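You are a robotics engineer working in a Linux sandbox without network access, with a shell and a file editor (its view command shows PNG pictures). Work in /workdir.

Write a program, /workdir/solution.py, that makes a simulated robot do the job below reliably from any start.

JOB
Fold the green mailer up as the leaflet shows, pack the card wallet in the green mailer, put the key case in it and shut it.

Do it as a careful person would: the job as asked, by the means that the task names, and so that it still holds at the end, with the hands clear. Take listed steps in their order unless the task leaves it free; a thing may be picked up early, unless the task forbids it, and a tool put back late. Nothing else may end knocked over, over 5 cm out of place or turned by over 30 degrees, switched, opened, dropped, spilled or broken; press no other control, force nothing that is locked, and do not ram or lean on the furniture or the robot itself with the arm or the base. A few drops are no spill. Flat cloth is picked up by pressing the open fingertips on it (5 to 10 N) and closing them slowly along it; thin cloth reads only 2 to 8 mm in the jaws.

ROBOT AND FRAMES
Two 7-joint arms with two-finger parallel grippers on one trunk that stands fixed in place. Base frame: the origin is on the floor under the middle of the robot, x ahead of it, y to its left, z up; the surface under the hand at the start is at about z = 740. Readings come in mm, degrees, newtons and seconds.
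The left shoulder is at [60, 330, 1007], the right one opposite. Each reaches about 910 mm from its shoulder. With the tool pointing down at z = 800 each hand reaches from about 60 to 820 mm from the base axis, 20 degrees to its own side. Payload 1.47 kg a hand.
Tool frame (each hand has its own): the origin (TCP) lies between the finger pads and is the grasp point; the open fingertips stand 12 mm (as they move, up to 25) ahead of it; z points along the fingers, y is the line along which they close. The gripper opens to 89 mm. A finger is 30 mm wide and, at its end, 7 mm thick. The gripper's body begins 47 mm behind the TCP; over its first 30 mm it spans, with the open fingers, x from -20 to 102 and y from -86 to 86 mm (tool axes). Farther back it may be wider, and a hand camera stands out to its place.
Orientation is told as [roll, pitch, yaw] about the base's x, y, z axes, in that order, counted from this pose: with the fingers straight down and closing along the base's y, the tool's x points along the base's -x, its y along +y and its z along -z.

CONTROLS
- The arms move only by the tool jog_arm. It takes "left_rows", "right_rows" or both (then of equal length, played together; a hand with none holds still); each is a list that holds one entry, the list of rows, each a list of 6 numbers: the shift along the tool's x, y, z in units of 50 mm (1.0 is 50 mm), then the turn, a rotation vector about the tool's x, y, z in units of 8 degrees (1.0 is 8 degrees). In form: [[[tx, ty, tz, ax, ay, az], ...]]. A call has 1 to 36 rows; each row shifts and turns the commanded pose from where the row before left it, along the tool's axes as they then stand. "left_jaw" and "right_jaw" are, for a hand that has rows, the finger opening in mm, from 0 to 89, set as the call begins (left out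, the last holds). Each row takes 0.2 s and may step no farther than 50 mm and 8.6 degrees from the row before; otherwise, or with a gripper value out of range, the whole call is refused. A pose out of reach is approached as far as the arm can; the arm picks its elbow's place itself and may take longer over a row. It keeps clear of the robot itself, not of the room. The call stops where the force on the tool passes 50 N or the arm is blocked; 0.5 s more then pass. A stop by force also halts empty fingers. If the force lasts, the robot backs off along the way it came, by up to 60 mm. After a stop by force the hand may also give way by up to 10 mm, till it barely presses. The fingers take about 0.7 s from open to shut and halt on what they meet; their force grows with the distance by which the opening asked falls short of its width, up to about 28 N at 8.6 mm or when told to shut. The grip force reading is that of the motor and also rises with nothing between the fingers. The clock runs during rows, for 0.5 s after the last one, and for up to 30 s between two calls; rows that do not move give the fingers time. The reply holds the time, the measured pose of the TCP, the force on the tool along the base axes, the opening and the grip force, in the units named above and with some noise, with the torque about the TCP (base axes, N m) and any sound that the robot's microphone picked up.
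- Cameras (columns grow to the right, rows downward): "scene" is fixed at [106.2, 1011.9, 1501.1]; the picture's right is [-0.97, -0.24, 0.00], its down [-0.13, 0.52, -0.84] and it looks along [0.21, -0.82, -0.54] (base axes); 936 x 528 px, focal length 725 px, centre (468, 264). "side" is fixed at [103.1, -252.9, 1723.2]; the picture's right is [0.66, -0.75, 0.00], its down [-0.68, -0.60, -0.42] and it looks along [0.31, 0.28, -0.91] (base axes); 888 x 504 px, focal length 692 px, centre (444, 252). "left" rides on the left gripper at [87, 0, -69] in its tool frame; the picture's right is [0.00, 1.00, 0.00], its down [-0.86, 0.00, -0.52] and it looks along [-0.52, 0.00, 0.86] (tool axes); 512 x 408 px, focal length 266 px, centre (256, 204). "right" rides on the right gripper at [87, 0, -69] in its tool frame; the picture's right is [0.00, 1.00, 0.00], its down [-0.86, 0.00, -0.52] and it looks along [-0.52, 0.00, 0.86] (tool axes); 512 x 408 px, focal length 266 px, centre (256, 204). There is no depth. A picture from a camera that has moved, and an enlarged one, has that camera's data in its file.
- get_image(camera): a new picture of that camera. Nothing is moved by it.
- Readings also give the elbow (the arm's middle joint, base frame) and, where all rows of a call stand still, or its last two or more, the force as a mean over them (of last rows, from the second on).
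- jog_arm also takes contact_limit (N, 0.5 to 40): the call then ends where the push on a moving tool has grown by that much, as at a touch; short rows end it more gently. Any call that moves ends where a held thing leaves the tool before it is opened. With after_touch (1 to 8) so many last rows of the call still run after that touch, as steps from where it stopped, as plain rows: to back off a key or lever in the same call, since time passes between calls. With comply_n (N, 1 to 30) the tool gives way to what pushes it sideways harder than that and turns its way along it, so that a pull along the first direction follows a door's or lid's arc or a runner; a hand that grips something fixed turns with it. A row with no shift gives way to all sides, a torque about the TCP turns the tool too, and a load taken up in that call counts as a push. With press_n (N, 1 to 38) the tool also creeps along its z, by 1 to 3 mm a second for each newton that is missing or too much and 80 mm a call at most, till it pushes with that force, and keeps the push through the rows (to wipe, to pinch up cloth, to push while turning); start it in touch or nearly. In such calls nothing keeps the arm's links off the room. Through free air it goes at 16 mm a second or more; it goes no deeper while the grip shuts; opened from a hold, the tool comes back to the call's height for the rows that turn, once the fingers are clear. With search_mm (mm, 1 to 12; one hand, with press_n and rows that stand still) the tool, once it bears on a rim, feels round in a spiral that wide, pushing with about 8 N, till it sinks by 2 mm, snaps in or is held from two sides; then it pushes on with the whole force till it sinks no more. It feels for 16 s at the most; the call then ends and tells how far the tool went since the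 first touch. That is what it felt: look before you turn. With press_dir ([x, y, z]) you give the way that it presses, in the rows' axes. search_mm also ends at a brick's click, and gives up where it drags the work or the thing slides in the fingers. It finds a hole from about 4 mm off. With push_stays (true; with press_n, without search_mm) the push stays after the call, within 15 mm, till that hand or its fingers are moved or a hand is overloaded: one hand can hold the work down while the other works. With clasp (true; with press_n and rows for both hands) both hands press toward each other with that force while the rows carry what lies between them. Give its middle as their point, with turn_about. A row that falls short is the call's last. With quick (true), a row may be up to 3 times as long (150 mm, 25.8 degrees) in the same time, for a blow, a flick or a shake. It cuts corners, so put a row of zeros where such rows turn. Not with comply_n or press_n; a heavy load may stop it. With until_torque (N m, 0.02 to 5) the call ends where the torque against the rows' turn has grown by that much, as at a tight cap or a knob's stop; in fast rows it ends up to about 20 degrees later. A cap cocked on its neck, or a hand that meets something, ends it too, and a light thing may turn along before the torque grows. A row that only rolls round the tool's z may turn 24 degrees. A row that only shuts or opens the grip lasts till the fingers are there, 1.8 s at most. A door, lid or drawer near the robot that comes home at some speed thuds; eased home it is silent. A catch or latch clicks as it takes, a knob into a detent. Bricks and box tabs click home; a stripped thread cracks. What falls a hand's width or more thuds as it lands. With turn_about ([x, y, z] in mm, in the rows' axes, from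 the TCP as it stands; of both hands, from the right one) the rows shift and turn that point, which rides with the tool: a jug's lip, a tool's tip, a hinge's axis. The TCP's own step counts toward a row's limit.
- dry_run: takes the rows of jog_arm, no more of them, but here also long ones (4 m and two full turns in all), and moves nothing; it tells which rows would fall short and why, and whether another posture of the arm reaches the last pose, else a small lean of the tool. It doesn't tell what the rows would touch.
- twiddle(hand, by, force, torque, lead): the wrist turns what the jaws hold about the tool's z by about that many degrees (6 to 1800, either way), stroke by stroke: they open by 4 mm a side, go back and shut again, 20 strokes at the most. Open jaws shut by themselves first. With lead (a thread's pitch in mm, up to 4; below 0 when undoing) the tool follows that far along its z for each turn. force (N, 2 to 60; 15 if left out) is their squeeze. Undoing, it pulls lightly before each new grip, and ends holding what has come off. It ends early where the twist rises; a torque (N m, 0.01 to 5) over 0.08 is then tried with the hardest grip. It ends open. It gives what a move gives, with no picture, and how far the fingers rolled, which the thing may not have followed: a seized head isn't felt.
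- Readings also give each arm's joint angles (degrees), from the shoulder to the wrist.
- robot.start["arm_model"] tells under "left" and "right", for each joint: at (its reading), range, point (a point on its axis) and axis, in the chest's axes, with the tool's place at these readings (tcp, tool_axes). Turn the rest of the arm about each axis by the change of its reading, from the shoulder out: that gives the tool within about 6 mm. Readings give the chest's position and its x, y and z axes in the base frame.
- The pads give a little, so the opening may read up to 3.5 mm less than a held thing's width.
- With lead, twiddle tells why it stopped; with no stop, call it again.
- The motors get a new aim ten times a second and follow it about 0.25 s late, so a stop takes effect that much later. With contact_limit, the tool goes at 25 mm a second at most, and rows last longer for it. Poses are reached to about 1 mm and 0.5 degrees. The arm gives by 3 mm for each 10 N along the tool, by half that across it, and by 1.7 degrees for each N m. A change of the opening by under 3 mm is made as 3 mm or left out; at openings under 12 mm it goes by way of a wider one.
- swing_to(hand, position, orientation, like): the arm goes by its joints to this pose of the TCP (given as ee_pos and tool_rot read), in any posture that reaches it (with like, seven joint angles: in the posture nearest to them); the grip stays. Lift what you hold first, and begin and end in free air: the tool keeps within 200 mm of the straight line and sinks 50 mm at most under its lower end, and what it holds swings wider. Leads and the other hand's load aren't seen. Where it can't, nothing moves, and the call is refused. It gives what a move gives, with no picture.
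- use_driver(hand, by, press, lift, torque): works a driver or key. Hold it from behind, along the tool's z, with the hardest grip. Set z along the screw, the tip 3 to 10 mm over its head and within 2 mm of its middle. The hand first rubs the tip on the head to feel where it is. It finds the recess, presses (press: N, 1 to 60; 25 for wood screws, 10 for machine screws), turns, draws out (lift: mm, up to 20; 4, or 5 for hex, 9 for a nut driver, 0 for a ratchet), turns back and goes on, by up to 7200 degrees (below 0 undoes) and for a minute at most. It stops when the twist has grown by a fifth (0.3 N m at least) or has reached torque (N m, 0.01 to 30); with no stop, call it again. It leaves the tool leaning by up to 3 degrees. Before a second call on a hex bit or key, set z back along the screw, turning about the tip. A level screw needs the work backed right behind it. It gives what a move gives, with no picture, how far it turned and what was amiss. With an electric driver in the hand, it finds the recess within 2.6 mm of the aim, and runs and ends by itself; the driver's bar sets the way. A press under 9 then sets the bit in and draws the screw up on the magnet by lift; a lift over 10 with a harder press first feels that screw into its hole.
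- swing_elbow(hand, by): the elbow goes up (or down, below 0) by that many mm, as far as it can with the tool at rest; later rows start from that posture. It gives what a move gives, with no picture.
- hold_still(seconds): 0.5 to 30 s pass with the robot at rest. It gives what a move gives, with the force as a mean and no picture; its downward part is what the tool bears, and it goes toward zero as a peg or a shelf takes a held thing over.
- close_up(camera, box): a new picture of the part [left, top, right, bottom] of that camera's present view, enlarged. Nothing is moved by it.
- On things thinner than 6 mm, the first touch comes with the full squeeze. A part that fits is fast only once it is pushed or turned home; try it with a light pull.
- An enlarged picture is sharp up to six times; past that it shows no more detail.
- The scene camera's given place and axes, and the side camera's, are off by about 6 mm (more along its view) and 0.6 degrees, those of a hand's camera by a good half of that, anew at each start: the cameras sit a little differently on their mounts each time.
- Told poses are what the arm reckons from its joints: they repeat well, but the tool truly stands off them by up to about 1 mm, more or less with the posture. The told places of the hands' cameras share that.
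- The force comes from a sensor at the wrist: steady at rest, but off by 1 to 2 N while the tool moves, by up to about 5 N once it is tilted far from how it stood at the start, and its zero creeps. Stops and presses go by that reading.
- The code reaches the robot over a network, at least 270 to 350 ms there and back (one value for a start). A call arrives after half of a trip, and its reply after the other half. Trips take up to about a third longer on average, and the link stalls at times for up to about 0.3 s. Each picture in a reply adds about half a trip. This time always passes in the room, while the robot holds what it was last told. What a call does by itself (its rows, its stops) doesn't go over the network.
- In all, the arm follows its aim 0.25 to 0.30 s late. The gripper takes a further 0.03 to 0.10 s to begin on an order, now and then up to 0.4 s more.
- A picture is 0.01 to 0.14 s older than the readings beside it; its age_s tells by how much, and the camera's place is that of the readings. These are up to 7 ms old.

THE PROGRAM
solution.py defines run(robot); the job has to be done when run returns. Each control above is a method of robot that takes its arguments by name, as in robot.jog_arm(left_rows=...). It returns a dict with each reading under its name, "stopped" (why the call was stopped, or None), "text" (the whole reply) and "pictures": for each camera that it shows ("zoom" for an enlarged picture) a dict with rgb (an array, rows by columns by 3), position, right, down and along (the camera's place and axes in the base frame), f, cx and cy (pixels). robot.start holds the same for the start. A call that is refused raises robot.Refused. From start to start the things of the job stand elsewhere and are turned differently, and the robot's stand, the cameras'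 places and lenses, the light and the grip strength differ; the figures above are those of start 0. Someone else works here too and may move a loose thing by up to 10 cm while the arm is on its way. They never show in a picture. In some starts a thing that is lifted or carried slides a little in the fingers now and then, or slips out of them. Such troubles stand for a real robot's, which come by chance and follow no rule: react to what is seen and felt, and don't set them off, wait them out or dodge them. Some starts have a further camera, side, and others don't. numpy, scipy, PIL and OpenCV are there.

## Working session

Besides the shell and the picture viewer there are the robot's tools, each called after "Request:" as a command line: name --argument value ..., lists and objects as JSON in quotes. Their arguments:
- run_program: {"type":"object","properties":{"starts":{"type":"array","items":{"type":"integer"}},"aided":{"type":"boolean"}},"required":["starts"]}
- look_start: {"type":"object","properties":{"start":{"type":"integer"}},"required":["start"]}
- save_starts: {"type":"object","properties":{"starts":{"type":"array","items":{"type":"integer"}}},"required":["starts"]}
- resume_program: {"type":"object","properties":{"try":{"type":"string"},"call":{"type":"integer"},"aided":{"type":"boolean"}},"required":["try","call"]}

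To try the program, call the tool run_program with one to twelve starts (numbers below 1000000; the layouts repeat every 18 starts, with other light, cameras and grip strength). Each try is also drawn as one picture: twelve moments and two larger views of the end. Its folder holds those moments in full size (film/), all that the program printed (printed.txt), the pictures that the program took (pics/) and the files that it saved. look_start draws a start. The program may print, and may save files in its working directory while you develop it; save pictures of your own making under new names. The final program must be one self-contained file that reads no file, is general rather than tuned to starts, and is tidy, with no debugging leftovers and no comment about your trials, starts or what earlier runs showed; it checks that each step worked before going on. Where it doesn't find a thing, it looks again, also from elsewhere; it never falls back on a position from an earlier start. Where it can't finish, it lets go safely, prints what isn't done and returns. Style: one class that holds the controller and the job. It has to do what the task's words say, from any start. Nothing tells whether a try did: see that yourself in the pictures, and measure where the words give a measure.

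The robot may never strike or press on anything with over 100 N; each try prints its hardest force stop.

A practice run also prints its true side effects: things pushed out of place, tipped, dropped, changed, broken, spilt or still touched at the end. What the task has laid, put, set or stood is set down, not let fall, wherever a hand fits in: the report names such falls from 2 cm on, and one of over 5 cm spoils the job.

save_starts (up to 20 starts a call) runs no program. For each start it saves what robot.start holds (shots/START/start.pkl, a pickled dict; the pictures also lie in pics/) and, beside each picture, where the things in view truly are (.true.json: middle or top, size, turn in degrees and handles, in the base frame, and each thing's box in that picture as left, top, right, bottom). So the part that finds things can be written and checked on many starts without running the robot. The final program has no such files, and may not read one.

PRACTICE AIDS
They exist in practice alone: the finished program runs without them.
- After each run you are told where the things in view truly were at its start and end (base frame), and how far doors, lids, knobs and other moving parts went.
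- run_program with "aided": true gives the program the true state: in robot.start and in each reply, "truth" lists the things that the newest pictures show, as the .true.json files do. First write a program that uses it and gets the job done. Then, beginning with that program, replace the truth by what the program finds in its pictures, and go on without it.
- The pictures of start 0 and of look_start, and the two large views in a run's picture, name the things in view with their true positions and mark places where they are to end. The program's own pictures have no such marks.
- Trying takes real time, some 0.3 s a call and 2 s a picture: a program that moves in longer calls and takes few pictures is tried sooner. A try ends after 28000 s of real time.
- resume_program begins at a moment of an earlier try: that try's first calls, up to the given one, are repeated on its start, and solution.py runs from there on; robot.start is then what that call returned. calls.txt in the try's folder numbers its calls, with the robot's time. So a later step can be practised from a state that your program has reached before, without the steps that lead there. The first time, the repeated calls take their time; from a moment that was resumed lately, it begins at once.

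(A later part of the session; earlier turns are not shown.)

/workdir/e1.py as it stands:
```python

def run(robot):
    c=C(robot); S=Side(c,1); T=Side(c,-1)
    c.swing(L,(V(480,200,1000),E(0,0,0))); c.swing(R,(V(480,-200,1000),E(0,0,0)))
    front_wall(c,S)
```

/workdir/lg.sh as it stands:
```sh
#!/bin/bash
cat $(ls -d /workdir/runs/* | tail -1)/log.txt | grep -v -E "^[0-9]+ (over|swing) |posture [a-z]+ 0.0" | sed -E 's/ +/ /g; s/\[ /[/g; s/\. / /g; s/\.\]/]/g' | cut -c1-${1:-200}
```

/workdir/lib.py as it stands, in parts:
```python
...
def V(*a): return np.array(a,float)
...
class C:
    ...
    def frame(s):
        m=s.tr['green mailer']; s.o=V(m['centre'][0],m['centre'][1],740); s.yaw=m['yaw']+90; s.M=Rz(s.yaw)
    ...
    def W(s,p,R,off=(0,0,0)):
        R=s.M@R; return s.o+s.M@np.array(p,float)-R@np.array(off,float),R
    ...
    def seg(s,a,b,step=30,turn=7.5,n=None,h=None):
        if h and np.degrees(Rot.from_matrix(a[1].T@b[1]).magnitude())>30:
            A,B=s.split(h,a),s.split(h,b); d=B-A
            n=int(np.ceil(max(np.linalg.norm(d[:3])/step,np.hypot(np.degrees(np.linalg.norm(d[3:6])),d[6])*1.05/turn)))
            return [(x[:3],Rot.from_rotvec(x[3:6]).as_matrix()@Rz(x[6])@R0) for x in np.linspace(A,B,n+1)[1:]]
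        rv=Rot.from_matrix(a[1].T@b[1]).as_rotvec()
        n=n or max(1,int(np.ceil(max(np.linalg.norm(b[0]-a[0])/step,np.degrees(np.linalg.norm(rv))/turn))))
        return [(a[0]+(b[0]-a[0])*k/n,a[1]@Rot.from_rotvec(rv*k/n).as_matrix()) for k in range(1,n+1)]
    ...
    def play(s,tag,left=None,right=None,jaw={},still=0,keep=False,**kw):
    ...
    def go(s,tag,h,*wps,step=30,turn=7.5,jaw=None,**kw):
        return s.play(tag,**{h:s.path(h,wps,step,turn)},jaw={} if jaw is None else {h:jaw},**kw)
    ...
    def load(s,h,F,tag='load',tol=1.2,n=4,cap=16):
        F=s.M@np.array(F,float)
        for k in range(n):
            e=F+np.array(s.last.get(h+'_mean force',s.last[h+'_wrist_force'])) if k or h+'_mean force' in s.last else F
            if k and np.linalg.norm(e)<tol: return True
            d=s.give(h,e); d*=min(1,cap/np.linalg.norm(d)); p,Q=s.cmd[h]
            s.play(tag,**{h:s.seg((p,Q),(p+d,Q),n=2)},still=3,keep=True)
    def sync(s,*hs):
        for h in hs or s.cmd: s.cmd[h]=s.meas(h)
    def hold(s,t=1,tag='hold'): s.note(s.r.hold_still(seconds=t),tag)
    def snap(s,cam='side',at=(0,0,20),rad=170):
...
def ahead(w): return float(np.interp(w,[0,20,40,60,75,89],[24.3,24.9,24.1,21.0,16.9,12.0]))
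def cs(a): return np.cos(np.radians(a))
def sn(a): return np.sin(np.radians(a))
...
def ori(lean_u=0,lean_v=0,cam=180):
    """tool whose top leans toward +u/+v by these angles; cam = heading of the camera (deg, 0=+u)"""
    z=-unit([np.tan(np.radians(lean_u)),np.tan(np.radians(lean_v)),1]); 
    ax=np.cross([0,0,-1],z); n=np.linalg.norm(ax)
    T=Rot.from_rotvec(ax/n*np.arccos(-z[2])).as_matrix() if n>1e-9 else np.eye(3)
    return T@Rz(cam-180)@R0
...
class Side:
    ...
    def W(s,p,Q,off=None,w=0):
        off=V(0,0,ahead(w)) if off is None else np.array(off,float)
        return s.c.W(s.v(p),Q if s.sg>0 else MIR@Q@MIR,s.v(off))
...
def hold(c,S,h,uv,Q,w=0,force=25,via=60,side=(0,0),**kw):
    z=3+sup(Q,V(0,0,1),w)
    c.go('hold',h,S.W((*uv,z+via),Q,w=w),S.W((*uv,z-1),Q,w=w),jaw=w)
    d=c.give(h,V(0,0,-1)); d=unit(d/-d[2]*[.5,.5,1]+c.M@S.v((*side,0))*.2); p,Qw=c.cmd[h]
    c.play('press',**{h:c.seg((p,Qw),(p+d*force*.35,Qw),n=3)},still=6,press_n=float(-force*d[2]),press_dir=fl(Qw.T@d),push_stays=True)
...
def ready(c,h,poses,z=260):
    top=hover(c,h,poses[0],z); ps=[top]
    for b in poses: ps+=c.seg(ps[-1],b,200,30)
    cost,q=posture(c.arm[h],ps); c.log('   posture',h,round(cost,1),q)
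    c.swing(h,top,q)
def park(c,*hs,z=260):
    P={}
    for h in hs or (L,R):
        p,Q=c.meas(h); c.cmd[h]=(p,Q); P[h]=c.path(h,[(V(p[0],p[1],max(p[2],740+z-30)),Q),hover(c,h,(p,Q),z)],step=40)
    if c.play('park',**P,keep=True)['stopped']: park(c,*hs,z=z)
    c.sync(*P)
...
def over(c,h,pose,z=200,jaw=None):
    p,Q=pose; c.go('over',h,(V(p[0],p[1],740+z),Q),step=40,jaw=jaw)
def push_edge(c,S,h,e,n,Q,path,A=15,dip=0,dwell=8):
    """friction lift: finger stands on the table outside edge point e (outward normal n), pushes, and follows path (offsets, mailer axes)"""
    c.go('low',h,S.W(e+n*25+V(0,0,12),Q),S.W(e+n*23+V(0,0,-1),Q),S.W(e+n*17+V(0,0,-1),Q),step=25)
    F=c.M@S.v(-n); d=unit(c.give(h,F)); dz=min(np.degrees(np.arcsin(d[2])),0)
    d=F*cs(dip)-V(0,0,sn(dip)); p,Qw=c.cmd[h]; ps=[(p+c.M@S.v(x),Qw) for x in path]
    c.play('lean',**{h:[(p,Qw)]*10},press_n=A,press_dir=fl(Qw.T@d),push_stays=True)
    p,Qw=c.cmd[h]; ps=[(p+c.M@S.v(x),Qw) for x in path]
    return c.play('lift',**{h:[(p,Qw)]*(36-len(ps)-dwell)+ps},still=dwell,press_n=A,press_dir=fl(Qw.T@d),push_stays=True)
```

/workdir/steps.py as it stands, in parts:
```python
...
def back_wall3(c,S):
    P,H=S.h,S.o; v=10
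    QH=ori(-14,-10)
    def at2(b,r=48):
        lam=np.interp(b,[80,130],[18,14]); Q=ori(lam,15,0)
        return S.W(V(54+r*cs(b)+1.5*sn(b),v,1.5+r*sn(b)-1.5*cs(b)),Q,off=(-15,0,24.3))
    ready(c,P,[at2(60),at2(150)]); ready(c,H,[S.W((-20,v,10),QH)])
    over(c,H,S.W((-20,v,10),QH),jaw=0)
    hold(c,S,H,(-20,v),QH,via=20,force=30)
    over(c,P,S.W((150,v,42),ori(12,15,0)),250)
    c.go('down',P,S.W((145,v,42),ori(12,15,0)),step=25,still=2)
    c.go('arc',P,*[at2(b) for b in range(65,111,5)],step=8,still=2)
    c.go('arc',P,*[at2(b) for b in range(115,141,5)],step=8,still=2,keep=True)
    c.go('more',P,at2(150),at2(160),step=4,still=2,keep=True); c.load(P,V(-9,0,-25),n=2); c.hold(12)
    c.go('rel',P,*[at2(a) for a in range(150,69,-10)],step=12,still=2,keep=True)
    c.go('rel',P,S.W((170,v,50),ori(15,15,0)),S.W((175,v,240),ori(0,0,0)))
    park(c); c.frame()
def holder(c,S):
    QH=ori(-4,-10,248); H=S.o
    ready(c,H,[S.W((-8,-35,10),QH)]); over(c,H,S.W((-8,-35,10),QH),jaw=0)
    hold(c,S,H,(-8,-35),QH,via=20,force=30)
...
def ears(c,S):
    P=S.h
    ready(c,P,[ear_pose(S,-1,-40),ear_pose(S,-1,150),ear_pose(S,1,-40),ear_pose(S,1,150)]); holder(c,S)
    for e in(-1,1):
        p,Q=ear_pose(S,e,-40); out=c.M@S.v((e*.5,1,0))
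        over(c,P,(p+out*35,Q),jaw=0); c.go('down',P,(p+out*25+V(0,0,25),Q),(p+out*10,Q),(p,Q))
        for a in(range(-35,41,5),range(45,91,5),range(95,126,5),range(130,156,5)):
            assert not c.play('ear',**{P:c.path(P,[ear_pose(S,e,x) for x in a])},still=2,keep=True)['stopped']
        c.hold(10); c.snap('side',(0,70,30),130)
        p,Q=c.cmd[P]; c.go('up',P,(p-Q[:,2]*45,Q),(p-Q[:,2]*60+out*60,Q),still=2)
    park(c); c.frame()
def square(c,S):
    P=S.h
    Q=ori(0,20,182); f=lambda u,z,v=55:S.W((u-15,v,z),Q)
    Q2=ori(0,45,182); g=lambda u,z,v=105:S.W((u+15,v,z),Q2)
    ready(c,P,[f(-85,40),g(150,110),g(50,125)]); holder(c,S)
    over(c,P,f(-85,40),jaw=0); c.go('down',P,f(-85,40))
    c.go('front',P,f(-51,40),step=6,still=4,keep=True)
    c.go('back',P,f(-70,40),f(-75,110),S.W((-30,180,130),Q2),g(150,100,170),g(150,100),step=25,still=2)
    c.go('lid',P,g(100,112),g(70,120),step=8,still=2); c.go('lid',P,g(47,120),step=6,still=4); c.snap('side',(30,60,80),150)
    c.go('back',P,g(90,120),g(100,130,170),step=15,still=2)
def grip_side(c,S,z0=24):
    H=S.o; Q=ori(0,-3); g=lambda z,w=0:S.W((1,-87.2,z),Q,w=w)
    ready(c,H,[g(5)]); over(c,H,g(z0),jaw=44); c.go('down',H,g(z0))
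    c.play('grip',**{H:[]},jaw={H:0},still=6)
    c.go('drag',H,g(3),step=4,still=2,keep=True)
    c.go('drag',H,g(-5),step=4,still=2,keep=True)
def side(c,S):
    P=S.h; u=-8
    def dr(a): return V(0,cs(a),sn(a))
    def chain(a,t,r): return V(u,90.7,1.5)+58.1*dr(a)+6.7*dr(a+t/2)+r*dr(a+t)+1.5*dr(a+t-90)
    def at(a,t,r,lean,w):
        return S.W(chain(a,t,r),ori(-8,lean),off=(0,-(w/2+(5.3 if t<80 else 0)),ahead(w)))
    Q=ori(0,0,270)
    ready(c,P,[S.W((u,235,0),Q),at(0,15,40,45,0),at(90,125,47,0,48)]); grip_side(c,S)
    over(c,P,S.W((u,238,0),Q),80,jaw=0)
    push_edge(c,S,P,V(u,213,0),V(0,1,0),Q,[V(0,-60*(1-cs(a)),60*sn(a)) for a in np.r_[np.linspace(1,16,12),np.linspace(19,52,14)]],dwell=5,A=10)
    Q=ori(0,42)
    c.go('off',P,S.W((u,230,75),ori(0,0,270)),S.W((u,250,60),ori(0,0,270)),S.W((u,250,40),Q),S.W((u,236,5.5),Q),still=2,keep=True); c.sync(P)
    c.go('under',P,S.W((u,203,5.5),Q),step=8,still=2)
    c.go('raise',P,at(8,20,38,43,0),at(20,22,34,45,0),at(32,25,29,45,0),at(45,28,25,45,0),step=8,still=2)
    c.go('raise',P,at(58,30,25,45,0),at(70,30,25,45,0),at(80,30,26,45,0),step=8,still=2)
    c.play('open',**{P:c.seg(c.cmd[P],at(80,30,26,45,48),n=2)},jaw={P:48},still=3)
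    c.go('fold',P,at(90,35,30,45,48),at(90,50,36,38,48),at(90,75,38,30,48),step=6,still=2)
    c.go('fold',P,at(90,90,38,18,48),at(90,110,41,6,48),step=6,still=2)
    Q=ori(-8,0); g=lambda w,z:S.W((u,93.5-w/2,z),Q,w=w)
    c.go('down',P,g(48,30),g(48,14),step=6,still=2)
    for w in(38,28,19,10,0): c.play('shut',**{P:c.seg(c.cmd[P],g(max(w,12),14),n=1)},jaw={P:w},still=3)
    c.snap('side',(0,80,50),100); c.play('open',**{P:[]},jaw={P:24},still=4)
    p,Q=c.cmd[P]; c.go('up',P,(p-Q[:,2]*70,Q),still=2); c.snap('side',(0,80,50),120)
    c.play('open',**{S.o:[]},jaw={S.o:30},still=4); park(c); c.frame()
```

```bash
cd /workdir && for D in $(ls -d runs/* | tail -4); do echo $D; cat $D/log.txt | grep -E " (lift|off|arc|over|hold|rel|park) " | grep F[0-9] | sed -E 's/ +/ /g; s/\[ /[/g; s/\. / /g; s/\.\]/]/g' | cut -c1-170; done
```

```text
runs/036_start16
11 lift t=32 | r [-103 -29.5 67.8] F[-14.2 -3.3 8.6] w0 || F48 box[5.1 0.3 -0.5]1
12 off t=34 | r [-133.3 -29.3 24.4] F[-0.4 -0.1 3.1] w0 || F21 box[5.1 0.3 -0.5]1
14 arc t=40 | r [-87.1 -29.9 63.9] F[-4.3 -0.7 0.8] w0 || F68 box[5.1 0.3 -0.5]1
15 arc t=45 | r [-40.1 -29.8 61.9] F[-2.4 -0.1 3.5] w0 || F125 box[5.1 0.3 -0.5]0
16 over t=49 | r [-9 -29.6 59.1] F[-4.6 -3.7 10.6] w0 || F146 rfe-25 lfe-25 box[5.1 0.3 -0.5]0
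17 hold t=62 | l [41 -23.3 29.9] F[2.9 0.7 28.9] w0 | r [-8.6 -29.5 58.5] F[-2.6 -1.9 8 ] w0 || F147 rfe-28 lfe-28 box[5.1 0.3 -0.5]0
18 rel t=66 | r [-75 -30.4 112.2] F[-0.3 -0.1 -0 ] w0 || F88 rfe-13 lfe-13 box[5.1 0.3 -0.5]0
19 park t=70 | l [1 113 245.3] F[-0.1 0.2 -0.2] w0 | r [-38.1 -165.4 260.4] F[-0.2 0 0 ] w0 || lfe-13 rfe-13 F87
runs/036_start3
11 lift t=32 | r [-105.6 -32.3 63.4] F[-15.3 -2.7 7.2] w0 || F42 box[6.3 -0.4 -0.5]0
12 off t=34 | r [-134.3 -27.7 26.5] F[0.1 0.1 -0.4] w0 || F17 box[6.3 -0.4 -0.5]0
14 arc t=40 | r [-86.5 -30 64.9] F[-4.7 0.1 1.4] w0 || F67 box[6.3 -0.4 -0.5]0
15 arc t=44 | r [-39 -29.6 63 ] F[-2.7 -0.2 2.4] w0 || F124 box[6.3 -0.4 -0.5]0
16 over t=48 | r [-8 -29.4 59.8] F[-4.3 -1.1 9.6] w0 || F145 rfe-22 lfe-22 box[6.3 -0.4 -0.5]0
17 hold t=61 | l [42.6 -23.8 29.8] F[5 1.8 28.1] w0 | r [-7.7 -29.5 59.3] F[-2.4 -0.8 7.4] w0 || F145 rfe-25 lfe-25 box[6.3 -0.4 -0.5]0
18 rel t=65 | r [-74 -30.1 114 ] F[-0.1 -0.2 -0.3] w0 || F87 rfe-12 lfe-12 box[6.3 -0.4 -0.5]0
19 park t=68 | l [112.2 155.7 243.9] F[0.1 -0.2 0.1] w0 | r [-80.5 -46.5 260 ] F[-0 -0.1 -0.1] w0 || F87 rfe-12 lfe-12 box[2.4 3.3 0.5]0
runs/036_start31
11 lift t=32 | r [-105.8 -30.1 64 ] F[-14.9 -3.7 7 ] w0 || F43 box[5 0 -0.5]1
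12 off t=34 | r [-133.6 -28.5 25.7] F[-0.3 0.2 -0.5] w0 || F18 box[5 0 -0.5]1
14 arc t=40 | r [-87 -29.5 65.8] F[-5.4 -0.4 2.4] w0 || F67 box[5 0 -0.5]1
15 arc t=44 | r [-40.5 -29 63.8] F[-3 0.2 2.8] w0 || F123 box[5 0 -0.5]1
16 over t=48 | r [-9.4 -28.9 60.1] F[-5 -1.4 9 ] w0 || F144 rfe-21 lfe-21 box[5 0 -0.5]1
17 hold t=61 | l [41.4 -23.2 29.9] F[4.2 0 27.6] w0 | r [-8.8 -29.1 59.5] F[-3.3 -0.4 7 ] w0 || F145 rfe-25 lfe-25 box[5 0 -0.5]1
18 rel t=65 | r [-74.5 -30 113.6] F[-0.2 -0.2 0.1] w0 || F87 rfe-11 lfe-11 box[5 0 -0.5]1
19 park t=68 | l [38.2 100.2 243.5] F[-0.3 -0.8 0.1] w0 | r [-74.4 -159.4 259.3] F[-0.3 -0.3 0 ] w0 || rfe-11 lfe-11 F86 box[0 2 0.5]1
runs/036_start49
11 lift t=37 | r [-103.3 -29.3 66.4] F[-14.3 -4 8.1] w0 || F46 box[6 0 -0.5]1
12 off t=39 | r [-133 -29.7 25 ] F[0.1 0.1 0.3] w0 || F19 box[6 0 -0.5]1
14 arc t=45 | r [-87.5 -28.7 64.7] F[-5.1 -1.1 2.2] w0 || F66 box[6 0 -0.5]1
15 arc t=50 | r [-40.1 -28.7 63.1] F[-2.5 0.4 2.8] w0 || F124 box[6 0 -0.5]1
16 over t=54 | r [-8.4 -28.2 60.3] F[-4.6 -1.5 9.8] w0 || F145 rfe-22 lfe-22 box[6 0 -0.5]1
17 hold t=66 | l [41.4 -23.3 30.5] F[4.4 0.2 27.4] w0 | r [-8.1 -28.3 59.8] F[-2.6 -0.7 7.6] w0 || F146 rfe-26 lfe-26 box[6 0 -0.5]1
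18 rel t=70 | r [-74.5 -29.6 113.7] F[0 -0.1 -0.2] w0 || F87 rfe-12 lfe-12 box[6 0 -0.5]1
19 park t=74 | l [38 100.7 243.2] F[0 -0.4 0.2] w0 | r [-75.4 -159.1 259.6] F[-0.3 -0.3 0.2] w0 || lfe-12 rfe-12 F87 box[1 2 0.5]1
```

```bash
cd /workdir && python3 - <<'E'
s=open('steps.py').read()
s=s.replace("lam=np.interp(b,[80,130],[18,14])","lam=np.interp(b,[80,130],[18,25])")
s=s.replace("c.go('more',P,at2(150),at2(160),step=4,still=2,keep=True); c.load(P,V(-9,0,-25),n=2); c.hold(12)","c.go('more',P,at2(150),at2(160),step=4,still=2,keep=True); c.load(P,V(-8,0,-17),n=2); c.hold(12)")
s=s.replace("c.go('lid',P,g(47,120),step=6,still=4); c.snap('side',(30,60,80),150)","c.go('lid',P,g(38,120),step=6,still=4)")
s=s.replace("; grip_side(c,S)\n","\n").replace("c.play('open',**{S.o:[]},jaw={S.o:30},still=4); park","park")
s=s.replace("c.hold(10); c.snap('side',(0,70,30),130)","c.hold(10)")
s=s.replace("for a in(range(-35,41,5),range(45,91,5),range(95,126,5),range(130,156,5)):","for a in(range(-35,91,5),range(95,156,5)):")
open('steps.py','w').write(s)
open('e1.py','w').write('''
def run(robot):
    c=C(robot); S=Side(c,1); T=Side(c,-1)
    back_wall3(c,S); ears(c,T); ears(c,S); square(c,S); side(c,S); c.snap('side'); c.snap('scene')
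''')
E
cat lib.py steps.py e1.py > solution.py
```

```text
(no output)
```

Request:
resume_program --try "027_start13" --call 45 --aided true

```text
start 13: the program ran to its end; ended at 451 s after 89 calls; force stops 1, the hardest at 50 N; side effects: none; picture: runs/037_start13/film.png
truly, at the start (base frame, mm): green mailer middle [447.0, 29.0, 741.0], turned -90.0 degrees; card wallet middle [654.0, 285.0, 748.0], turned 105.0 degrees; green mailer inside top [451.0, 29.0, 743.0], turned -90.0 degrees; key case middle [582.0, -198.0, 748.0], turned -7.0 degrees; thread reel middle [610.0, 415.0, 764.0], turned -90.0 degrees; green mailer right inner wall middle [449.0, -155.0, 741.0], turned to 0.0 degrees (shut 90.0, open 0.0); leather jaw cover middle [515.0, 425.0, 751.0], turned -102.0 degrees; green mailer right back ear middle [530.0, -81.0, 741.0], turned to 0.0 degrees (shut 90.0, open 0.0); green mailer right wall top middle [449.0, -123.0, 741.0], turned to 0.0 degrees (shut 90.0, open 0.0); green mailer right lid wing middle [613.0, -70.0, 741.0], turned to 0.0 degrees (shut 90.0, open 0.0); thread reel middle [610.0, 490.0, 764.0], turned -90.0 degrees; green mailer right outer wall middle [448.0, -91.0, 741.0], turned to -0.0 degrees (shut 90.0, open 0.0); leather jaw cover middle [515.0, 490.0, 751.0], turned -82.0 degrees; pin knob middle [430.0, 428.0, 749.0], turned 90.0 degrees; green mailer left inner wall middle [446.0, 213.0, 741.0], turned to 0.0 degrees (shut 90.0, open 0.0); pin knob middle [430.0, 490.0, 749.0], turned 90.0 degrees
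truly, at the end (base frame, mm): green mailer middle [432.0, 0.0, 741.0], turned -90.0 degrees; card wallet middle [654.0, 285.0, 748.0], turned 105.0 degrees; green mailer inside top [436.0, 0.0, 743.0], turned -90.0 degrees; key case middle [582.0, -198.0, 748.0], turned -7.0 degrees; green mailer right lid wing middle [499.0, -101.0, 852.0], turned to 0.0 degrees (shut 90.0, open 0.0); green mailer tuck flap middle [511.0, 0.0, 928.0], turned to 1.0 degrees (shut 90.0, open 0.0); green mailer left lid wing middle [499.0, 101.0, 852.0], turned to 1.4 degrees (shut 90.0, open 0.0); green mailer lid middle [499.0, 0.0, 851.0], turned to -4.7 degrees (shut 90.0, open 0.0); green mailer left front ear middle [396.0, 96.0, 772.0], turned to 70.0 degrees (shut 90.0, open 0.0); green mailer right front ear middle [398.0, -86.0, 772.0], turned to 92.0 degrees (shut 90.0, open 0.0); green mailer right back ear middle [464.0, -87.0, 771.0], turned to 89.8 degrees (shut 90.0, open 0.0); green mailer left back ear middle [465.0, 89.0, 771.0], turned to 86.6 degrees (shut 90.0, open 0.0); green mailer right outer wall middle [432.0, -120.0, 742.0], turned to 0.1 degrees (shut 90.0, open 0.0); green mailer right wall top middle [432.0, -152.0, 742.0], turned to -0.2 degrees (shut 90.0, open 0.0); green mailer left outer wall middle [432.0, 120.0, 742.0], turned to 0.7 degrees (shut 90.0, open 0.0); green mailer left wall top middle [432.0, 153.0, 742.0], turned to 0.2 degrees (shut 90.0, open 0.0)
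truly, parts that move: green mailer right inner wall turns from 90 (shut) to 0 (open) degrees: 0 at the start, 0 to 0.3 on the way, 0.2 at the end; green mailer right back ear turns from 90 (shut) to 0 (open) degrees: 0 at the start, -42.2 to 150.9 on the way, 89.8 at the end; green mailer right wall top turns from 90 (shut) to 0 (open) degrees: 0 at the start, -0.3 to 0 on the way, -0.2 at the end; green mailer right lid wing turns from 90 (shut) to 0 (open) degrees: 0 at the start, 0 to 0 on the way, 0 at the end; green mailer right outer wall turns from 90 (shut) to 0 (open) degrees: -0 at the start, -0 to 0.1 on the way, 0.1 at the end; green mailer left inner wall turns from 90 (shut) to 0 (open) degrees: 0 at the start, 0 to 0.1 on the way, 0.1 at the end; green mailer left wall top turns from 90 (shut) to 0 (open) degrees: 0 at the start, 0 to 0.2 on the way, 0.2 at the end; green mailer left outer wall turns from 90 (shut) to 0 (open) degrees: -0 at the start, -0 to 0.9 on the way, 0.7 at the end
```

```bash
cd /workdir && sed -i "s/(over|swing) |/(over|swing|hold|press|down) |/; s/| cut -c1/| sed -E 's\/ (lw|rw|T|lbe|rbe)-?[12]\\\\b\/\/g' | cut -c1/" lg.sh && cat lg.sh && ./lg.sh 170
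```

```text
#!/bin/bash
cat $(ls -d /workdir/runs/* | tail -1)/log.txt | grep -v -E "^[0-9]+ (over|swing|hold|press|down) |posture [a-z]+ 0.0" | sed -E 's/ +/ /g; s/\[ /[/g; s/\. / /g; s/\.\]/]/g' | sed -E 's/ (lw|rw|T|lbe|rbe)-?[12]\b//g' | cut -c1-${1:-200}
8 arc t=178 | l [64.3 16.2 65.7] F[5.4 -0.6 -0.3] w0 || F87 B106 L5 lfe-12 rfe-12
9 arc t=180 | l [47.8 16.2 56.4] F[7.2 -0.3 6.8] w0 || F87 B129 L-31 lfe-12 rfe-12
10 more t=183 | l [38.9 16.1 47.3] F[4.2 2.4 18.9] w0 || F87 B143 L-53 lbe-18 lfe-12 rfe-12 rbe-18
11 load t=185 | l [37.9 16.2 45.8] F[4.4 1.5 16.6] w0 || F87 B146 L-56 lbe-25 lfe-12 rfe-12 rbe-25
12 load t=186 | l [36.8 16.2 44.7] F[7.3 0.4 15.2] w0 || F87 B147 L-59 lbe-28 lfe-12 rfe-12 rbe-28
14 rel t=202 | l [93.2 16.3 65.4] F[-0 -0.6 -0.5] w0 || F87 B106 L-30 lbe-21 lfe-12 rfe-12 rbe-21
15 rel t=205 | l [174.2 9.9 265.2] F[0.2 -0.7 0.3] w0 || F87 B85 lfe-12 rfe-12 L-29 lbe-21 rbe-21
16 park t=209 | l [176 97.9 260 ] F[-0.1 -0.6 0 ] w0 | r [-30 -158.3 244.8] F[-0.1 0.1 0.5] w0 || L-29 rfe-12 rbe-21 lbe-21 F86 B85 box[-3.1 -2.9 -0.5]0
 posture right 1.0 [-7.7 -45 20 155 57 65.7 165.4]
24 ear t=239 | r [-9.9 -106.9 31.6] F[-0.3 -0.6 1.4] w0 || rfe92 F87 rbe-21 B85 lfe-12 lbe-21
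25 ear t=243 | r [-19.5 -65.5 32.5] F[0.2 -0.2 1.5] w0 || rfe155 F80 B85 lfe-12 rbe-21 lbe-21 L-29
27 up t=256 | r [-43.7 -155.5 84.7] F[-0.6 -0.1 1.2] w0 || F78 B85 rfe92 lfe-12 lbe-21 L-29 rbe-21
30 ear t=267 | r [23.1 -108.1 29.9] F[-0.4 -0.6 1.6] w0 || rbe92 F78 rfe92 B84 lfe-12 lbe-21
31 ear t=271 | r [18.5 -70.3 30.3] F[-1.3 0.1 1.5] w0 || rbe151 rfe92 F78 B80 lfe-12 lbe-21
33 up t=284 | r [43 -169.5 75.9] F[-0.7 0.4 1.4] w0 || F78 B78 lfe-12 rbe90 lbe-21 rfe92
34 park t=287 | l [-11.5 105.7 242.8] F[0 0 -0.5] w0 | r [43.9 -169.2 260.1] F[-0.6 0.4 1.4] w0 || L-30 lfe-12 lbe-21 rbe90 F78 B78 box[-1 2 -0.5]0
 posture left 1.0 [-14.3 -49.5 20 156.8 56.8 71.1 163.2]
42 ear t=309 | l [-10.2 108.1 32.1] F[-0.6 1.6 -1.3] w0 || lfe91 rfe92 F86 rbe90 lbe-21 B78
43 ear t=313 | l [-19.4 67 33.5] F[0.5 1 -1.2] w0 || lfe153 rfe92 F79 rbe90 B78 lbe-21 L-30
45 up t=326 | l [-43.8 157.2 85.8] F[-0.2 0.9 -1.2] w0 || rfe92 F78 rbe90 B78 lfe91 lbe-21 L-30
48 ear t=337 | l [23.8 109.6 30.9] F[-0.3 1.9 -1.3] w0 || lbe89 rfe92 F78 lfe91 rbe90 B84
49 ear t=341 | l [18.4 72.1 31.3] F[-0.4 1.6 -1.3] w0 || lbe149 rfe92 lfe91 F78 rbe90 B80
51 up t=354 | l [43.5 171.3 76.9] F[0.2 1.3 -1.5] w0 || rfe92 F78 rbe90 B78 lbe89 lfe91
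52 park t=357 | l [44.3 171 259.7] F[0.2 1.1 -1.3] w0 | r [-14.5 -159.3 241.5] F[-0.3 -0.2 0.3] w0 || rfe92 rbe90 lbe89 L-30 lfe91 box[-1 -2 -0.5]0
 posture left 31.4 [-28.5 -47.2 40 142.4 49 80.8 174.4]
60 front t=374 | l [-68.5 62.8 62.9] F[-4.2 0.1 0.3] w0 || rfe92 lfe91 F92 rbe90 B77 lbe89 L-30
61 back t=379 | l [164.3 120.8 117.4] F[0.3 1 -1.5] w0 || rfe92 F87 rbe90 B77 lfe91 L-30 lbe89
62 lid t=383 | l [84.9 121.5 137.4] F[1 1.3 -1.6] w0 || lw5 rfe92 rbe90 F87 B92 L-17 lbe89 lfe91
63 lid t=386 | l [53.1 121.4 137.8] F[1.3 1.8 -1.5] w0 || lw7 rfe92 rbe90 F87 B92 L9 lbe89 lfe91
64 back t=389 | l [115.3 186.3 147.3] F[-0 1.2 -1.6] w0 || rfe92 rbe90 F87 B90 L-4 lfe91 lbe89
 posture left 79.7 [-36.1 -26.5 40 130.6 17.6 71.2 -94.1]
67 low t=398 | l [-9.1 235.9 24.7] F[0.1 -0.5 -0.2] w0 STOP stopped in row 4 (left hand): the force on the tool passed its limit at 50 || rfe92 rbe90 F87 B89 L-4 lfe91
68 lean t=401 | l [-8.9 211.5 24.4] F[0 2.3 -0.1] w0 || F87 rfe92 B88 rbe90 L-4 lfe91 lbe89 box[0.7 -15 -0.5]0
69 lift t=409 | l [-8.2 105.1 71.8] F[-0.2 -0.6 -0.4] w0 || F87 B87 lfe91 lo1 lbe89 rfe92 rbe90 L-4 box[1.4 -33 -0.5]0
70 off t=415 | l [-8.3 248.4 24.1] F[-0.1 1.1 -1.4] w0 || F87 B87 rfe92 rbe90 lfe91 lbe89 L-4 lo1 box[1.4 -33 -0.5]0
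71 under t=417 | l [-8.2 219.1 23.3] F[-0.2 1 -1.4] w0 || F87 B87 rfe92 rbe90 lfe91 lbe89 L-4 lo1 box[1.4 -33 -0.5]0
72 raise t=421 | l [-11 165.3 85.4] F[-0 1.1 -1.3] w0 || F87 B87 rfe92 rbe90 lfe91 lbe89 L-4 lo1 box[1.4 -33 -0.5]0
73 raise t=424 | l [-11 113.5 103.9] F[-0 1.3 -1.4] w0 || F87 B87 rfe92 rbe90 lfe91 lbe89 lo1 L-4 box[1.4 -33 -0.5]0
74 open t=426 | l [-10.1 129.8 85.9] F[-0.2 1.2 -1.6] w48 || F87 B87 rfe92 rbe90 lo1 lfe91 lbe89 L-4 box[1.4 -33 -0.5]0
75 fold t=429 | l [-10.3 87.3 81.8] F[-0.4 0.9 -1 ] w48 || F87 lfe91 B87 lbe89 lo1 rfe92 rbe90 L-4 box[1.4 -33 -0.5]0
76 fold t=431 | l [-11.9 73.1 71.3] F[-0.4 -0.1 -0.8] w48 || F87 lfe91 lbe89 B87 lo1 rfe92 rbe90 L-4 box[1.4 -33 -0.5]0
78 shut t=435 | l [-12.2 74.9 37.7] F[-0.3 -0.6 -0.3] w38 || lfe82 lo1 F86 lbe87 B86 rfe92 rbe90 L-4 box[1.4 -33 -0.5]0
79 shut t=437 | l [-12.1 79.6 38.7] F[-0.4 -0.7 -0.5] w28 || lfe64 lo1 F86 lbe87 B86 rfe92 rbe90 L-4 box[1.4 -33 -0.5]0
80 shut t=438 | l [-12.5 84.8 38.8] F[-0 -0.8 -0.2] w19 || lfe50 lo1 F85 lbe87 B86 rfe92 rbe90 L-4 box[1.4 -33 -0.5]0
81 shut t=440 | l [-11.8 87.9 38.8] F[0 -1 -0.1] w10 || lfe43 lo1 F84 lbe87 B86 rfe92 rbe90 L-4 box[1.4 -32 -0.5]0
82 shut t=442 | l [-11.8 87.5 39.7] F[0.8 -1.7 1.8] w5 || lfe57 lo1 lbe87 F83 B86 rfe92 rbe90 L-5 box[-8.5 -25.9 -0.5]-1
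83 snap side lfe57 lo1 lbe87 lt0 F83 B86 rfe92 rbe90 li0 L-5 ro0
84 open t=444 | l [-12.5 88.1 38.8] F[-0.1 -0.7 -0.1] w24 || lfe67 lo1 lbe87 F83 B86 rfe92 rbe90 L-5 box[-8.5 -25.9 -0.5]-1
85 up t=446 | l [-22.6 88.7 107.5] F[-0.4 -0.3 -0.2] w24 || F82 B86 rfe92 rbe90 lfe70 lbe87 lo1 L-5 box[-8.5 -25.9 -0.5]-1
86 snap side F82 B86 rfe92 rbe90 lfe70 lbe87 lo1 L-5 ro0 lt0 li0
87 park t=450 | l [-22.3 104.4 259.9] F[-0.1 -0.6 -0.4] w24 | r [-11.9 -155.6 259.1] F[-0.3 -0.1 0.2] w0 || L-5 lfe70 rfe92 rbe90 lbe87 lo1 box[-8.5 -25.9 -0.5]-1
88 snap side rw0 L-5 lfe70 rfe92 rbe90 lbe87 ro0 rt-0 lo1 lt0
89 snap scene rw0 L-5 lfe70 rfe92 rbe90 lbe87 ro0 rt-0 lo1 lt0
```

```bash
cd /workdir && python3 - <<'E'
s=open('steps.py').read()
s=s.replace("c.load(P,V(-8,0,-17),n=2)","c.load(P,V(-5,0,-13),n=2)")
open('steps.py','w').write(s)
s=open('lib.py').read()
s=s.replace("""    c.go('low',h,S.W(e+n*25+V(0,0,12),Q),S.W(e+n*23+V(0,0,-1),Q),S.W(e+n*17+V(0,0,-1),Q),step=25)""","""    c.go('low',h,*[S.W(e+n*a+V(0,0,z),Q) for a,z in((25,14),(24,8),(24,5),(23,3),(23,1),(22,0),(20,-1),(17,-1))],step=25)""")
open('lib.py','w').write(s)
open('e1.py','w').write('''
def run(robot):
    c=C(robot); S=Side(c,1); T=Side(c,-1)
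    side(c,S); c.snap('side'); c.snap('scene')
''')
E
cat lib.py steps.py e1.py > solution.py
```

```text
(no output)
```

Request:
resume_program --try "037_start13" --call 109 --aided true

```text
start 13: the program ran to its end; ended at 452 s after 25 calls; force stops 0; side effects: none; picture: runs/038_start13/film.png
truly, at the start (base frame, mm): green mailer middle [447.0, 29.0, 741.0], turned -90.0 degrees; card wallet middle [654.0, 285.0, 748.0], turned 105.0 degrees; green mailer inside top [451.0, 29.0, 743.0], turned -90.0 degrees; key case middle [582.0, -198.0, 748.0], turned -7.0 degrees; thread reel middle [610.0, 415.0, 764.0], turned -90.0 degrees; green mailer right inner wall middle [449.0, -155.0, 741.0], turned to 0.0 degrees (shut 90.0, open 0.0); leather jaw cover middle [515.0, 425.0, 751.0], turned -102.0 degrees; green mailer right back ear middle [530.0, -81.0, 741.0], turned to 0.0 degrees (shut 90.0, open 0.0); green mailer right wall top middle [449.0, -123.0, 741.0], turned to 0.0 degrees (shut 90.0, open 0.0); green mailer right lid wing middle [613.0, -70.0, 741.0], turned to 0.0 degrees (shut 90.0, open 0.0); thread reel middle [610.0, 490.0, 764.0], turned -90.0 degrees; green mailer right outer wall middle [448.0, -91.0, 741.0], turned to -0.0 degrees (shut 90.0, open 0.0); leather jaw cover middle [515.0, 490.0, 751.0], turned -82.0 degrees; pin knob middle [430.0, 428.0, 749.0], turned 90.0 degrees; green mailer left inner wall middle [446.0, 213.0, 741.0], turned to 0.0 degrees (shut 90.0, open 0.0); pin knob middle [430.0, 490.0, 749.0], turned 90.0 degrees
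truly, at the end (base frame, mm): green mailer middle [438.0, 25.0, 741.0], turned -89.0 degrees; card wallet middle [654.0, 285.0, 748.0], turned 105.0 degrees; green mailer inside top [442.0, 25.0, 743.0], turned -89.0 degrees; key case middle [582.0, -198.0, 748.0], turned -7.0 degrees; green mailer tuck flap middle [503.0, 26.0, 929.0], turned to 1.0 degrees (shut 90.0, open 0.0); green mailer right lid wing middle [499.0, -75.0, 852.0], turned to 0.0 degrees (shut 90.0, open 0.0); green mailer left lid wing middle [495.0, 126.0, 852.0], turned to 1.4 degrees (shut 90.0, open 0.0); green mailer left inner wall middle [436.0, 128.0, 806.0], turned to 73.7 degrees (shut 90.0, open 0.0); green mailer lid middle [497.0, 26.0, 852.0], turned to -3.8 degrees (shut 90.0, open 0.0); green mailer left wall top middle [436.0, 152.0, 790.0], turned to 28.5 degrees (shut 90.0, open 0.0); green mailer right front ear middle [408.0, -62.0, 770.0], turned to 92.1 degrees (shut 90.0, open 0.0); green mailer right back ear middle [470.0, -62.0, 769.0], turned to 90.0 degrees (shut 90.0, open 0.0); green mailer left front ear middle [405.0, 112.0, 770.0], turned to 88.7 degrees (shut 90.0, open 0.0); green mailer left back ear middle [467.0, 113.0, 769.0], turned to 88.9 degrees (shut 90.0, open 0.0); green mailer left outer wall middle [436.0, 134.0, 764.0], turned to 51.2 degrees (shut 90.0, open 0.0); green mailer right wall top middle [441.0, -128.0, 742.0], turned to -0.2 degrees (shut 90.0, open 0.0)
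truly, parts that move: green mailer right inner wall turns from 90 (shut) to 0 (open) degrees: 0 at the start, 0 to 0.2 on the way, 0.2 at the end; green mailer right back ear turns from 90 (shut) to 0 (open) degrees: 0 at the start, -42.2 to 150.9 on the way, 90 at the end; green mailer right wall top turns from 90 (shut) to 0 (open) degrees: 0 at the start, -0.2 to 0 on the way, -0.2 at the end; green mailer right lid wing turns from 90 (shut) to 0 (open) degrees: 0 at the start, 0 to 0 on the way, 0 at the end; green mailer right outer wall turns from 90 (shut) to 0 (open) degrees: -0 at the start, -0 to 0.1 on the way, 0 at the end; green mailer left inner wall turns from 90 (shut) to 0 (open) degrees: 0 at the start, 0 to 133.5 on the way, 73.7 at the end; green mailer tuck flap turns from 90 (shut) to 0 (open) degrees: 1.5 at the start, 1 to 1.5 on the way, 1 at the end; green mailer left lid wing turns from 90 (shut) to 0 (open) degrees: 1.4 at the start, 1.4 to 6.6 on the way, 1.4 at the end
```

```bash
cd /workdir && sed -i "s/(over|swing|hold|press|down)/(over|swing|hold|press)/" lg.sh; ./lg.sh 170 | sed -E 's/ r[fb]e(89|9[0-2])//g'
```

```text
 posture left 79.6 [-36.2 -26.4 40 130.5 17.6 71.2 -94.2]
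3 low t=399 | l [-7.3 228.8 24.5] F[-0.2 1 2.1] w0 || F87 B90 L-4 lfe91
4 lean t=402 | l [-7.4 225.9 24.7] F[0 8.5 3.1] w0 || F87 B90 L-4 lfe91
5 lift t=410 | l [-7.3 199.6 73.6] F[-1.9 6.1 6.5] w0 || li52 F87 B90 lt8 L-4 lfe91
6 off t=417 | l [-7.9 248.2 21.2] F[-1 1.6 1.3] w0 || F87 li23 B90 L-4 lfe91
7 under t=419 | l [-8.3 219.2 22.6] F[-0.4 1.1 -1.5] w0 || li24 F87 lt1 B90 lo2 L-4 lfe91
8 raise t=423 | l [-9.9 165.2 85.2] F[0.8 2.9 -0.9] w0 || li48 lt12 F87 B90 lo32 lfe91 lbe89
9 raise t=426 | l [-9.9 114.3 104.2] F[-0.4 2 -0.1] w0 || li46 lt10 F87 B90 lo70 lfe91 lbe89
10 open t=427 | l [-9.5 129.4 86.1] F[-0.3 2.1 -0.2] w48 || lt6 li36 F87 lo77 lfe91 B90 lbe89
11 fold t=430 | l [-9.3 87.9 81.4] F[-0.3 2.8 1.1] w49 || lt23 li56 lo90 lfe91 F87 lbe90 B90
12 fold t=432 | l [-11 72.8 71.1] F[-0 0.1 1 ] w48 || lt33 li80 lo90 lfe91 lbe90 F87 B90 L-4
13 down t=435 | l [-10.8 70.3 36.5] F[0.2 -0.3 0.3] w49 || li107 lo86 lfe91 lt28 lbe89 F87 B90
14 shut t=437 | l [-11.3 73.9 37.6] F[1.2 -3.3 -1.8] w37 || li125 lo88 lfe89 lt22 lbe89 F87 B90
15 shut t=438 | l [-12 79.1 38.5] F[-0.9 -1.7 0.8] w28 STOP stopped in row 2 (left hand): the held thing left the tool; the commanded p || li134 lo90 lfe90 lt26 lbe90 rfe
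16 shut t=439 | l [-11.9 81.4 38.7] F[0.7 -5.3 -0.2] w20 || li130 lo90 lfe90 lt36 lbe90 F87 B90
17 shut t=441 | l [-11.8 85.1 38 ] F[-0.3 -5.1 -0.4] w13 || li125 lo90 lfe90 lt50 lbe90 F87 B90
18 shut t=443 | l [-11.7 86.9 37.4] F[-0.2 -3.2 -0.4] w9 || li122 lo90 lfe90 lt58 lbe90 F87 B90
19 snap side li122 lo90 lfe90 lt58 lbe90 F87 B90 ro0 rt-0
20 open t=445 | l [-11.4 87.5 38.2] F[-0 -1.6 -0.2] w24 || li121 lo90 lfe90 lt50 lbe90 F87 B90
21 up t=447 | l [-20.9 88.2 106.8] F[-0.5 -0.1 0.2] w24 || li75 F87 lt28 B90 lfe89 lo51 lbe89
22 snap side li75 F87 lt28 B90 lfe89 ro0 lo51 lbe89 rt-0
23 park t=451 | l [-20.9 103.2 260.5] F[-0.1 -0.3 -0.5] w24 | r [-13.6 -157.9 242.8] F[-0.3 -0.3 0.3] w0 || li74 L-4 lt28 lfe89 lbe89 lo51 box[-2 -2 -0.5]0
24 snap side rw0 li74 L-4 lt28 lfe89 lbe89 lo51 rt-0
25 snap scene rw0 li74 L-4 lt28 lfe89 lbe89 lo51 rt-0
```

```bash
cd /workdir && python3 - <<'E'
s=open('steps.py').read()
a=s.index('def side(')
new='''def side(c,S,hold=True):
    P=S.h; u=-8
    def dr(a): return V(0,cs(a),sn(a))
    def chain(a,t,r):
        top=np.interp(t,[0,45,135,180],[0,10,88,90])
        return V(u,90.7,1.5)+58.1*dr(a)+6.7*dr(a+top)+r*dr(a+t)+1.5*dr(a+t-90)
    def at(a,t,r,lean,w):
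        return S.W(chain(a,t,r),ori(-8,lean),off=(0,-(w/2+(5.3 if t<80 else 0)),ahead(w)))
    Q=ori(0,0,270)
    ready(c,P,[S.W((u,235,0),Q),at(0,15,40,45,0),at(90,125,47,0,48)])
    if hold: holder(c,S)
    over(c,P,S.W((u,238,0),Q),80,jaw=0)
    push_edge(c,S,P,V(u,213,0),V(0,1,0),Q,[V(0,-60*(1-cs(a)),60*sn(a)) for a in np.r_[np.linspace(1,16,12),np.linspace(19,45,12)]],dwell=5,A=9)
    Q=ori(0,42)
    c.go('off',P,S.W((u,230,75),ori(0,0,270)),S.W((u,250,60),ori(0,0,270)),S.W((u,250,40),Q),S.W((u,242,14),Q),S.W((u,236,6),Q),still=2,keep=True); c.sync(P)
    c.go('raise',P,S.W((u,203,6),Q),at(8,20,38,43,0),at(20,22,32,45,0),at(32,25,24,45,0),at(45,28,18,45,0),step=8,still=2)
    c.go('raise',P,at(58,30,15,45,0),at(70,30,13,45,0),at(80,30,13,45,0),step=8,still=2)
    c.play('open',**{P:c.seg(c.cmd[P],at(80,30,13,45,48),n=2)},jaw={P:48},still=3)
    c.go('fold',P,at(90,35,13,45,48),at(90,50,14,42,48),at(90,75,16,36,48),step=4,still=2)
    c.go('fold',P,at(90,90,19,28,48),at(90,105,24,18,48),step=4,still=2)
    c.go('fold',P,at(90,120,34,8,48),at(90,130,46,2,48),step=4,still=2)
    Q=ori(-8,0); g=lambda w,z:S.W((u,93.5-w/2,z),Q,w=w)
    c.go('down',P,g(48,14),step=6,still=2)
    for w in(38,28,19,10,0): c.play('shut',**{P:c.seg(c.cmd[P],g(max(w,12),14),n=1)},jaw={P:w},still=3)
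    c.snap('side',(0,80,50),100); c.play('open',**{P:[]},jaw={P:24},still=4)
    p,Q=c.cmd[P]; c.go('up',P,(p-Q[:,2]*70,Q),still=2)
    park(c); c.frame()
'''
open('steps.py','w').write(s[:a]+new)
open('e1.py','w').write('''
def run(robot):
    c=C(robot); S=Side(c,1); T=Side(c,-1)
    side(c,S,False); c.snap('side'); c.snap('scene')
''')
E
cat lib.py steps.py e1.py > solution.py
```

```text
(no output)
```

Request:
resume_program --try "037_start13" --call 109 --aided true

```text
start 13: the program ran to its end; ended at 453 s after 24 calls; force stops 0; side effects: none; picture: runs/039_start13/film.png
truly, at the start (base frame, mm): green mailer middle [447.0, 29.0, 741.0], turned -90.0 degrees; card wallet middle [654.0, 285.0, 748.0], turned 105.0 degrees; green mailer inside top [451.0, 29.0, 743.0], turned -90.0 degrees; key case middle [582.0, -198.0, 748.0], turned -7.0 degrees; thread reel middle [610.0, 415.0, 764.0], turned -90.0 degrees; green mailer right inner wall middle [449.0, -155.0, 741.0], turned to 0.0 degrees (shut 90.0, open 0.0); leather jaw cover middle [515.0, 425.0, 751.0], turned -102.0 degrees; green mailer right back ear middle [530.0, -81.0, 741.0], turned to 0.0 degrees (shut 90.0, open 0.0); green mailer right wall top middle [449.0, -123.0, 741.0], turned to 0.0 degrees (shut 90.0, open 0.0); green mailer right lid wing middle [613.0, -70.0, 741.0], turned to 0.0 degrees (shut 90.0, open 0.0); thread reel middle [610.0, 490.0, 764.0], turned -90.0 degrees; green mailer right outer wall middle [448.0, -91.0, 741.0], turned to -0.0 degrees (shut 90.0, open 0.0); leather jaw cover middle [515.0, 490.0, 751.0], turned -82.0 degrees; pin knob middle [430.0, 428.0, 749.0], turned 90.0 degrees; green mailer left inner wall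 middle [446.0, 213.0, 741.0], turned to 0.0 degrees (shut 90.0, open 0.0); pin knob middle [430.0, 490.0, 749.0], turned 90.0 degrees
truly, at the end (base frame, mm): green mailer middle [439.0, 24.0, 741.0], turned -90.0 degrees; card wallet middle [654.0, 285.0, 748.0], turned 105.0 degrees; green mailer inside top [443.0, 24.0, 743.0], turned -90.0 degrees; key case middle [582.0, -198.0, 748.0], turned -7.0 degrees; green mailer tuck flap middle [505.0, 25.0, 929.0], turned to 1.0 degrees (shut 90.0, open 0.0); green mailer right lid wing middle [500.0, -76.0, 852.0], turned to 0.0 degrees (shut 90.0, open 0.0); green mailer left lid wing middle [498.0, 125.0, 852.0], turned to 1.4 degrees (shut 90.0, open 0.0); green mailer lid middle [499.0, 25.0, 852.0], turned to -3.9 degrees (shut 90.0, open 0.0); green mailer right front ear middle [408.0, -63.0, 770.0], turned to 92.1 degrees (shut 90.0, open 0.0); green mailer left inner wall middle [438.0, 169.0, 779.0], turned to 92.6 degrees (shut 90.0, open 0.0); green mailer right back ear middle [470.0, -63.0, 770.0], turned to 90.0 degrees (shut 90.0, open 0.0); green mailer left front ear middle [406.0, 112.0, 770.0], turned to 88.8 degrees (shut 90.0, open 0.0); green mailer left back ear middle [469.0, 112.0, 770.0], turned to 88.7 degrees (shut 90.0, open 0.0); green mailer right wall top middle [440.0, -128.0, 742.0], turned to -0.2 degrees (shut 90.0, open 0.0); green mailer right inner wall middle [440.0, -160.0, 742.0], turned to 0.2 degrees (shut 90.0, open 0.0); green mailer right outer wall middle [440.0, -96.0, 742.0], turned to 0.0 degrees (shut 90.0, open 0.0)
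truly, parts that move: green mailer right inner wall turns from 90 (shut) to 0 (open) degrees: 0 at the start, 0 to 0.2 on the way, 0.2 at the end; green mailer right back ear turns from 90 (shut) to 0 (open) degrees: 0 at the start, 0 to 90 on the way, 90 at the end; green mailer right wall top turns from 90 (shut) to 0 (open) degrees: 0 at the start, -0.2 to 0 on the way, -0.2 at the end; green mailer right lid wing turns from 90 (shut) to 0 (open) degrees: 0 at the start, 0 to 0 on the way, 0 at the end; green mailer right outer wall turns from 90 (shut) to 0 (open) degrees: -0 at the start, -0 to 0.1 on the way, 0 at the end; green mailer left inner wall turns from 90 (shut) to 0 (open) degrees: 0 at the start, 0 to 154.3 on the way, 92.6 at the end; green mailer right front ear turns from 90 (shut) to 0 (open) degrees: 92.2 at the start, 92.1 to 92.2 on the way, 92.1 at the end; green mailer front wall turns from 90 (shut) to 0 (open) degrees: 87.1 at the start, 86.7 to 87.1 on the way, 86.7 at the end
```

```bash
cd /workdir && ./lg.sh 220 | sed -E 's/ [lr][fb]e(89|9[0-2])//g'
```

```text
 posture left 79.7 [-36.2 -26.4 40 130.5 17.6 71.2 -94.2]
3 low t=399 | l [-9.1 231 24.5] F[-0.3 1 2 ] w0 || F87 B90 L-4
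4 lean t=402 | l [-8.9 225.7 24.5] F[-0 6.7 2.7] w0 || F87 B90 L-4
5 lift t=410 | l [-9 208.9 67.3] F[-1 7.3 4.9] w0 || li28 F87 B90 lt18 L-4
6 off t=416 | l [-8.2 248.1 22.5] F[-0.1 1 -1.5] w0 || F87 li10 B90 lt4 L-4
7 raise t=421 | l [-9.5 164 77.9] F[0.7 2.8 -1.3] w0 || li68 F87 lt20 B89 lo14
8 raise t=423 | l [-9.9 120.3 91.4] F[-0.6 2.6 -0.2] w0 || li80 lt20 F87 lo45 B89
9 open t=425 | l [-8.6 135.6 73.4] F[-0.6 2.3 0 ] w48 || li100 F87 lt18 B89
10 fold t=428 | l [-8.9 109.8 72.4] F[-0.7 2.2 0 ] w48 || li125 F87 lo14 lt17 B89
11 fold t=431 | l [-9.9 91.4 71.4] F[-0.5 1.2 0.1] w48 || li126 F87 lo16 B89 lt16
12 fold t=434 | l [-10.1 73.6 53.4] F[-0.7 0 0.3] w48 || li142 F87 lo13 B89 lt16
13 down t=436 | l [-10.4 70.2 35.8] F[-0.6 -0.6 1.4] w48 || lo7 li154 F87 B89 lt21
14 shut t=437 | l [-10.4 74.7 37.4] F[0.2 -1.7 1.2] w38 || lo6 li154 F87 B89 lt21
15 shut t=439 | l [-10.7 79.6 37.7] F[-0.3 -1.6 1.1] w28 || lo7 li154 F87 lt21 B89
16 shut t=441 | l [-10.7 84.3 38 ] F[-0.9 -1.8 1 ] w19 || lo6 li154 F87 lt21 B89
17 shut t=442 | l [-9.9 87.3 37.8] F[0.1 -1.7 1.2] w10 || lo7 li154 F87 lt21 B89
18 shut t=444 | l [-11 87.1 37.4] F[0.9 -3.2 0 ] w3 || lo5 li154 F87 lt20 B89
19 snap side lo5 li154 F87 lt20 B89 ro0 rt-0
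20 open t=446 | l [-10.7 87.4 38 ] F[0.3 -2.8 0.8] w24 || li154 F87 lt16 B89
21 up t=448 | l [-20.6 87.6 106.2] F[-0.4 -0.3 -0.1] w24 || F87 B89 li93 lo9 lt9
22 park t=452 | l [-19.1 103.9 261 ] F[-0.1 -0.4 -0.5] w24 | r [-13.3 -158.8 242.5] F[-0.3 -0.4 0.2] w0 || L-4 li93 box[-1.1 -3 -0.5]-1
23 snap side rw0 L-4 li93 rt-0 ri0 ro0
24 snap scene rw0 L-4 li93 rt-0 ri0 ro0
```

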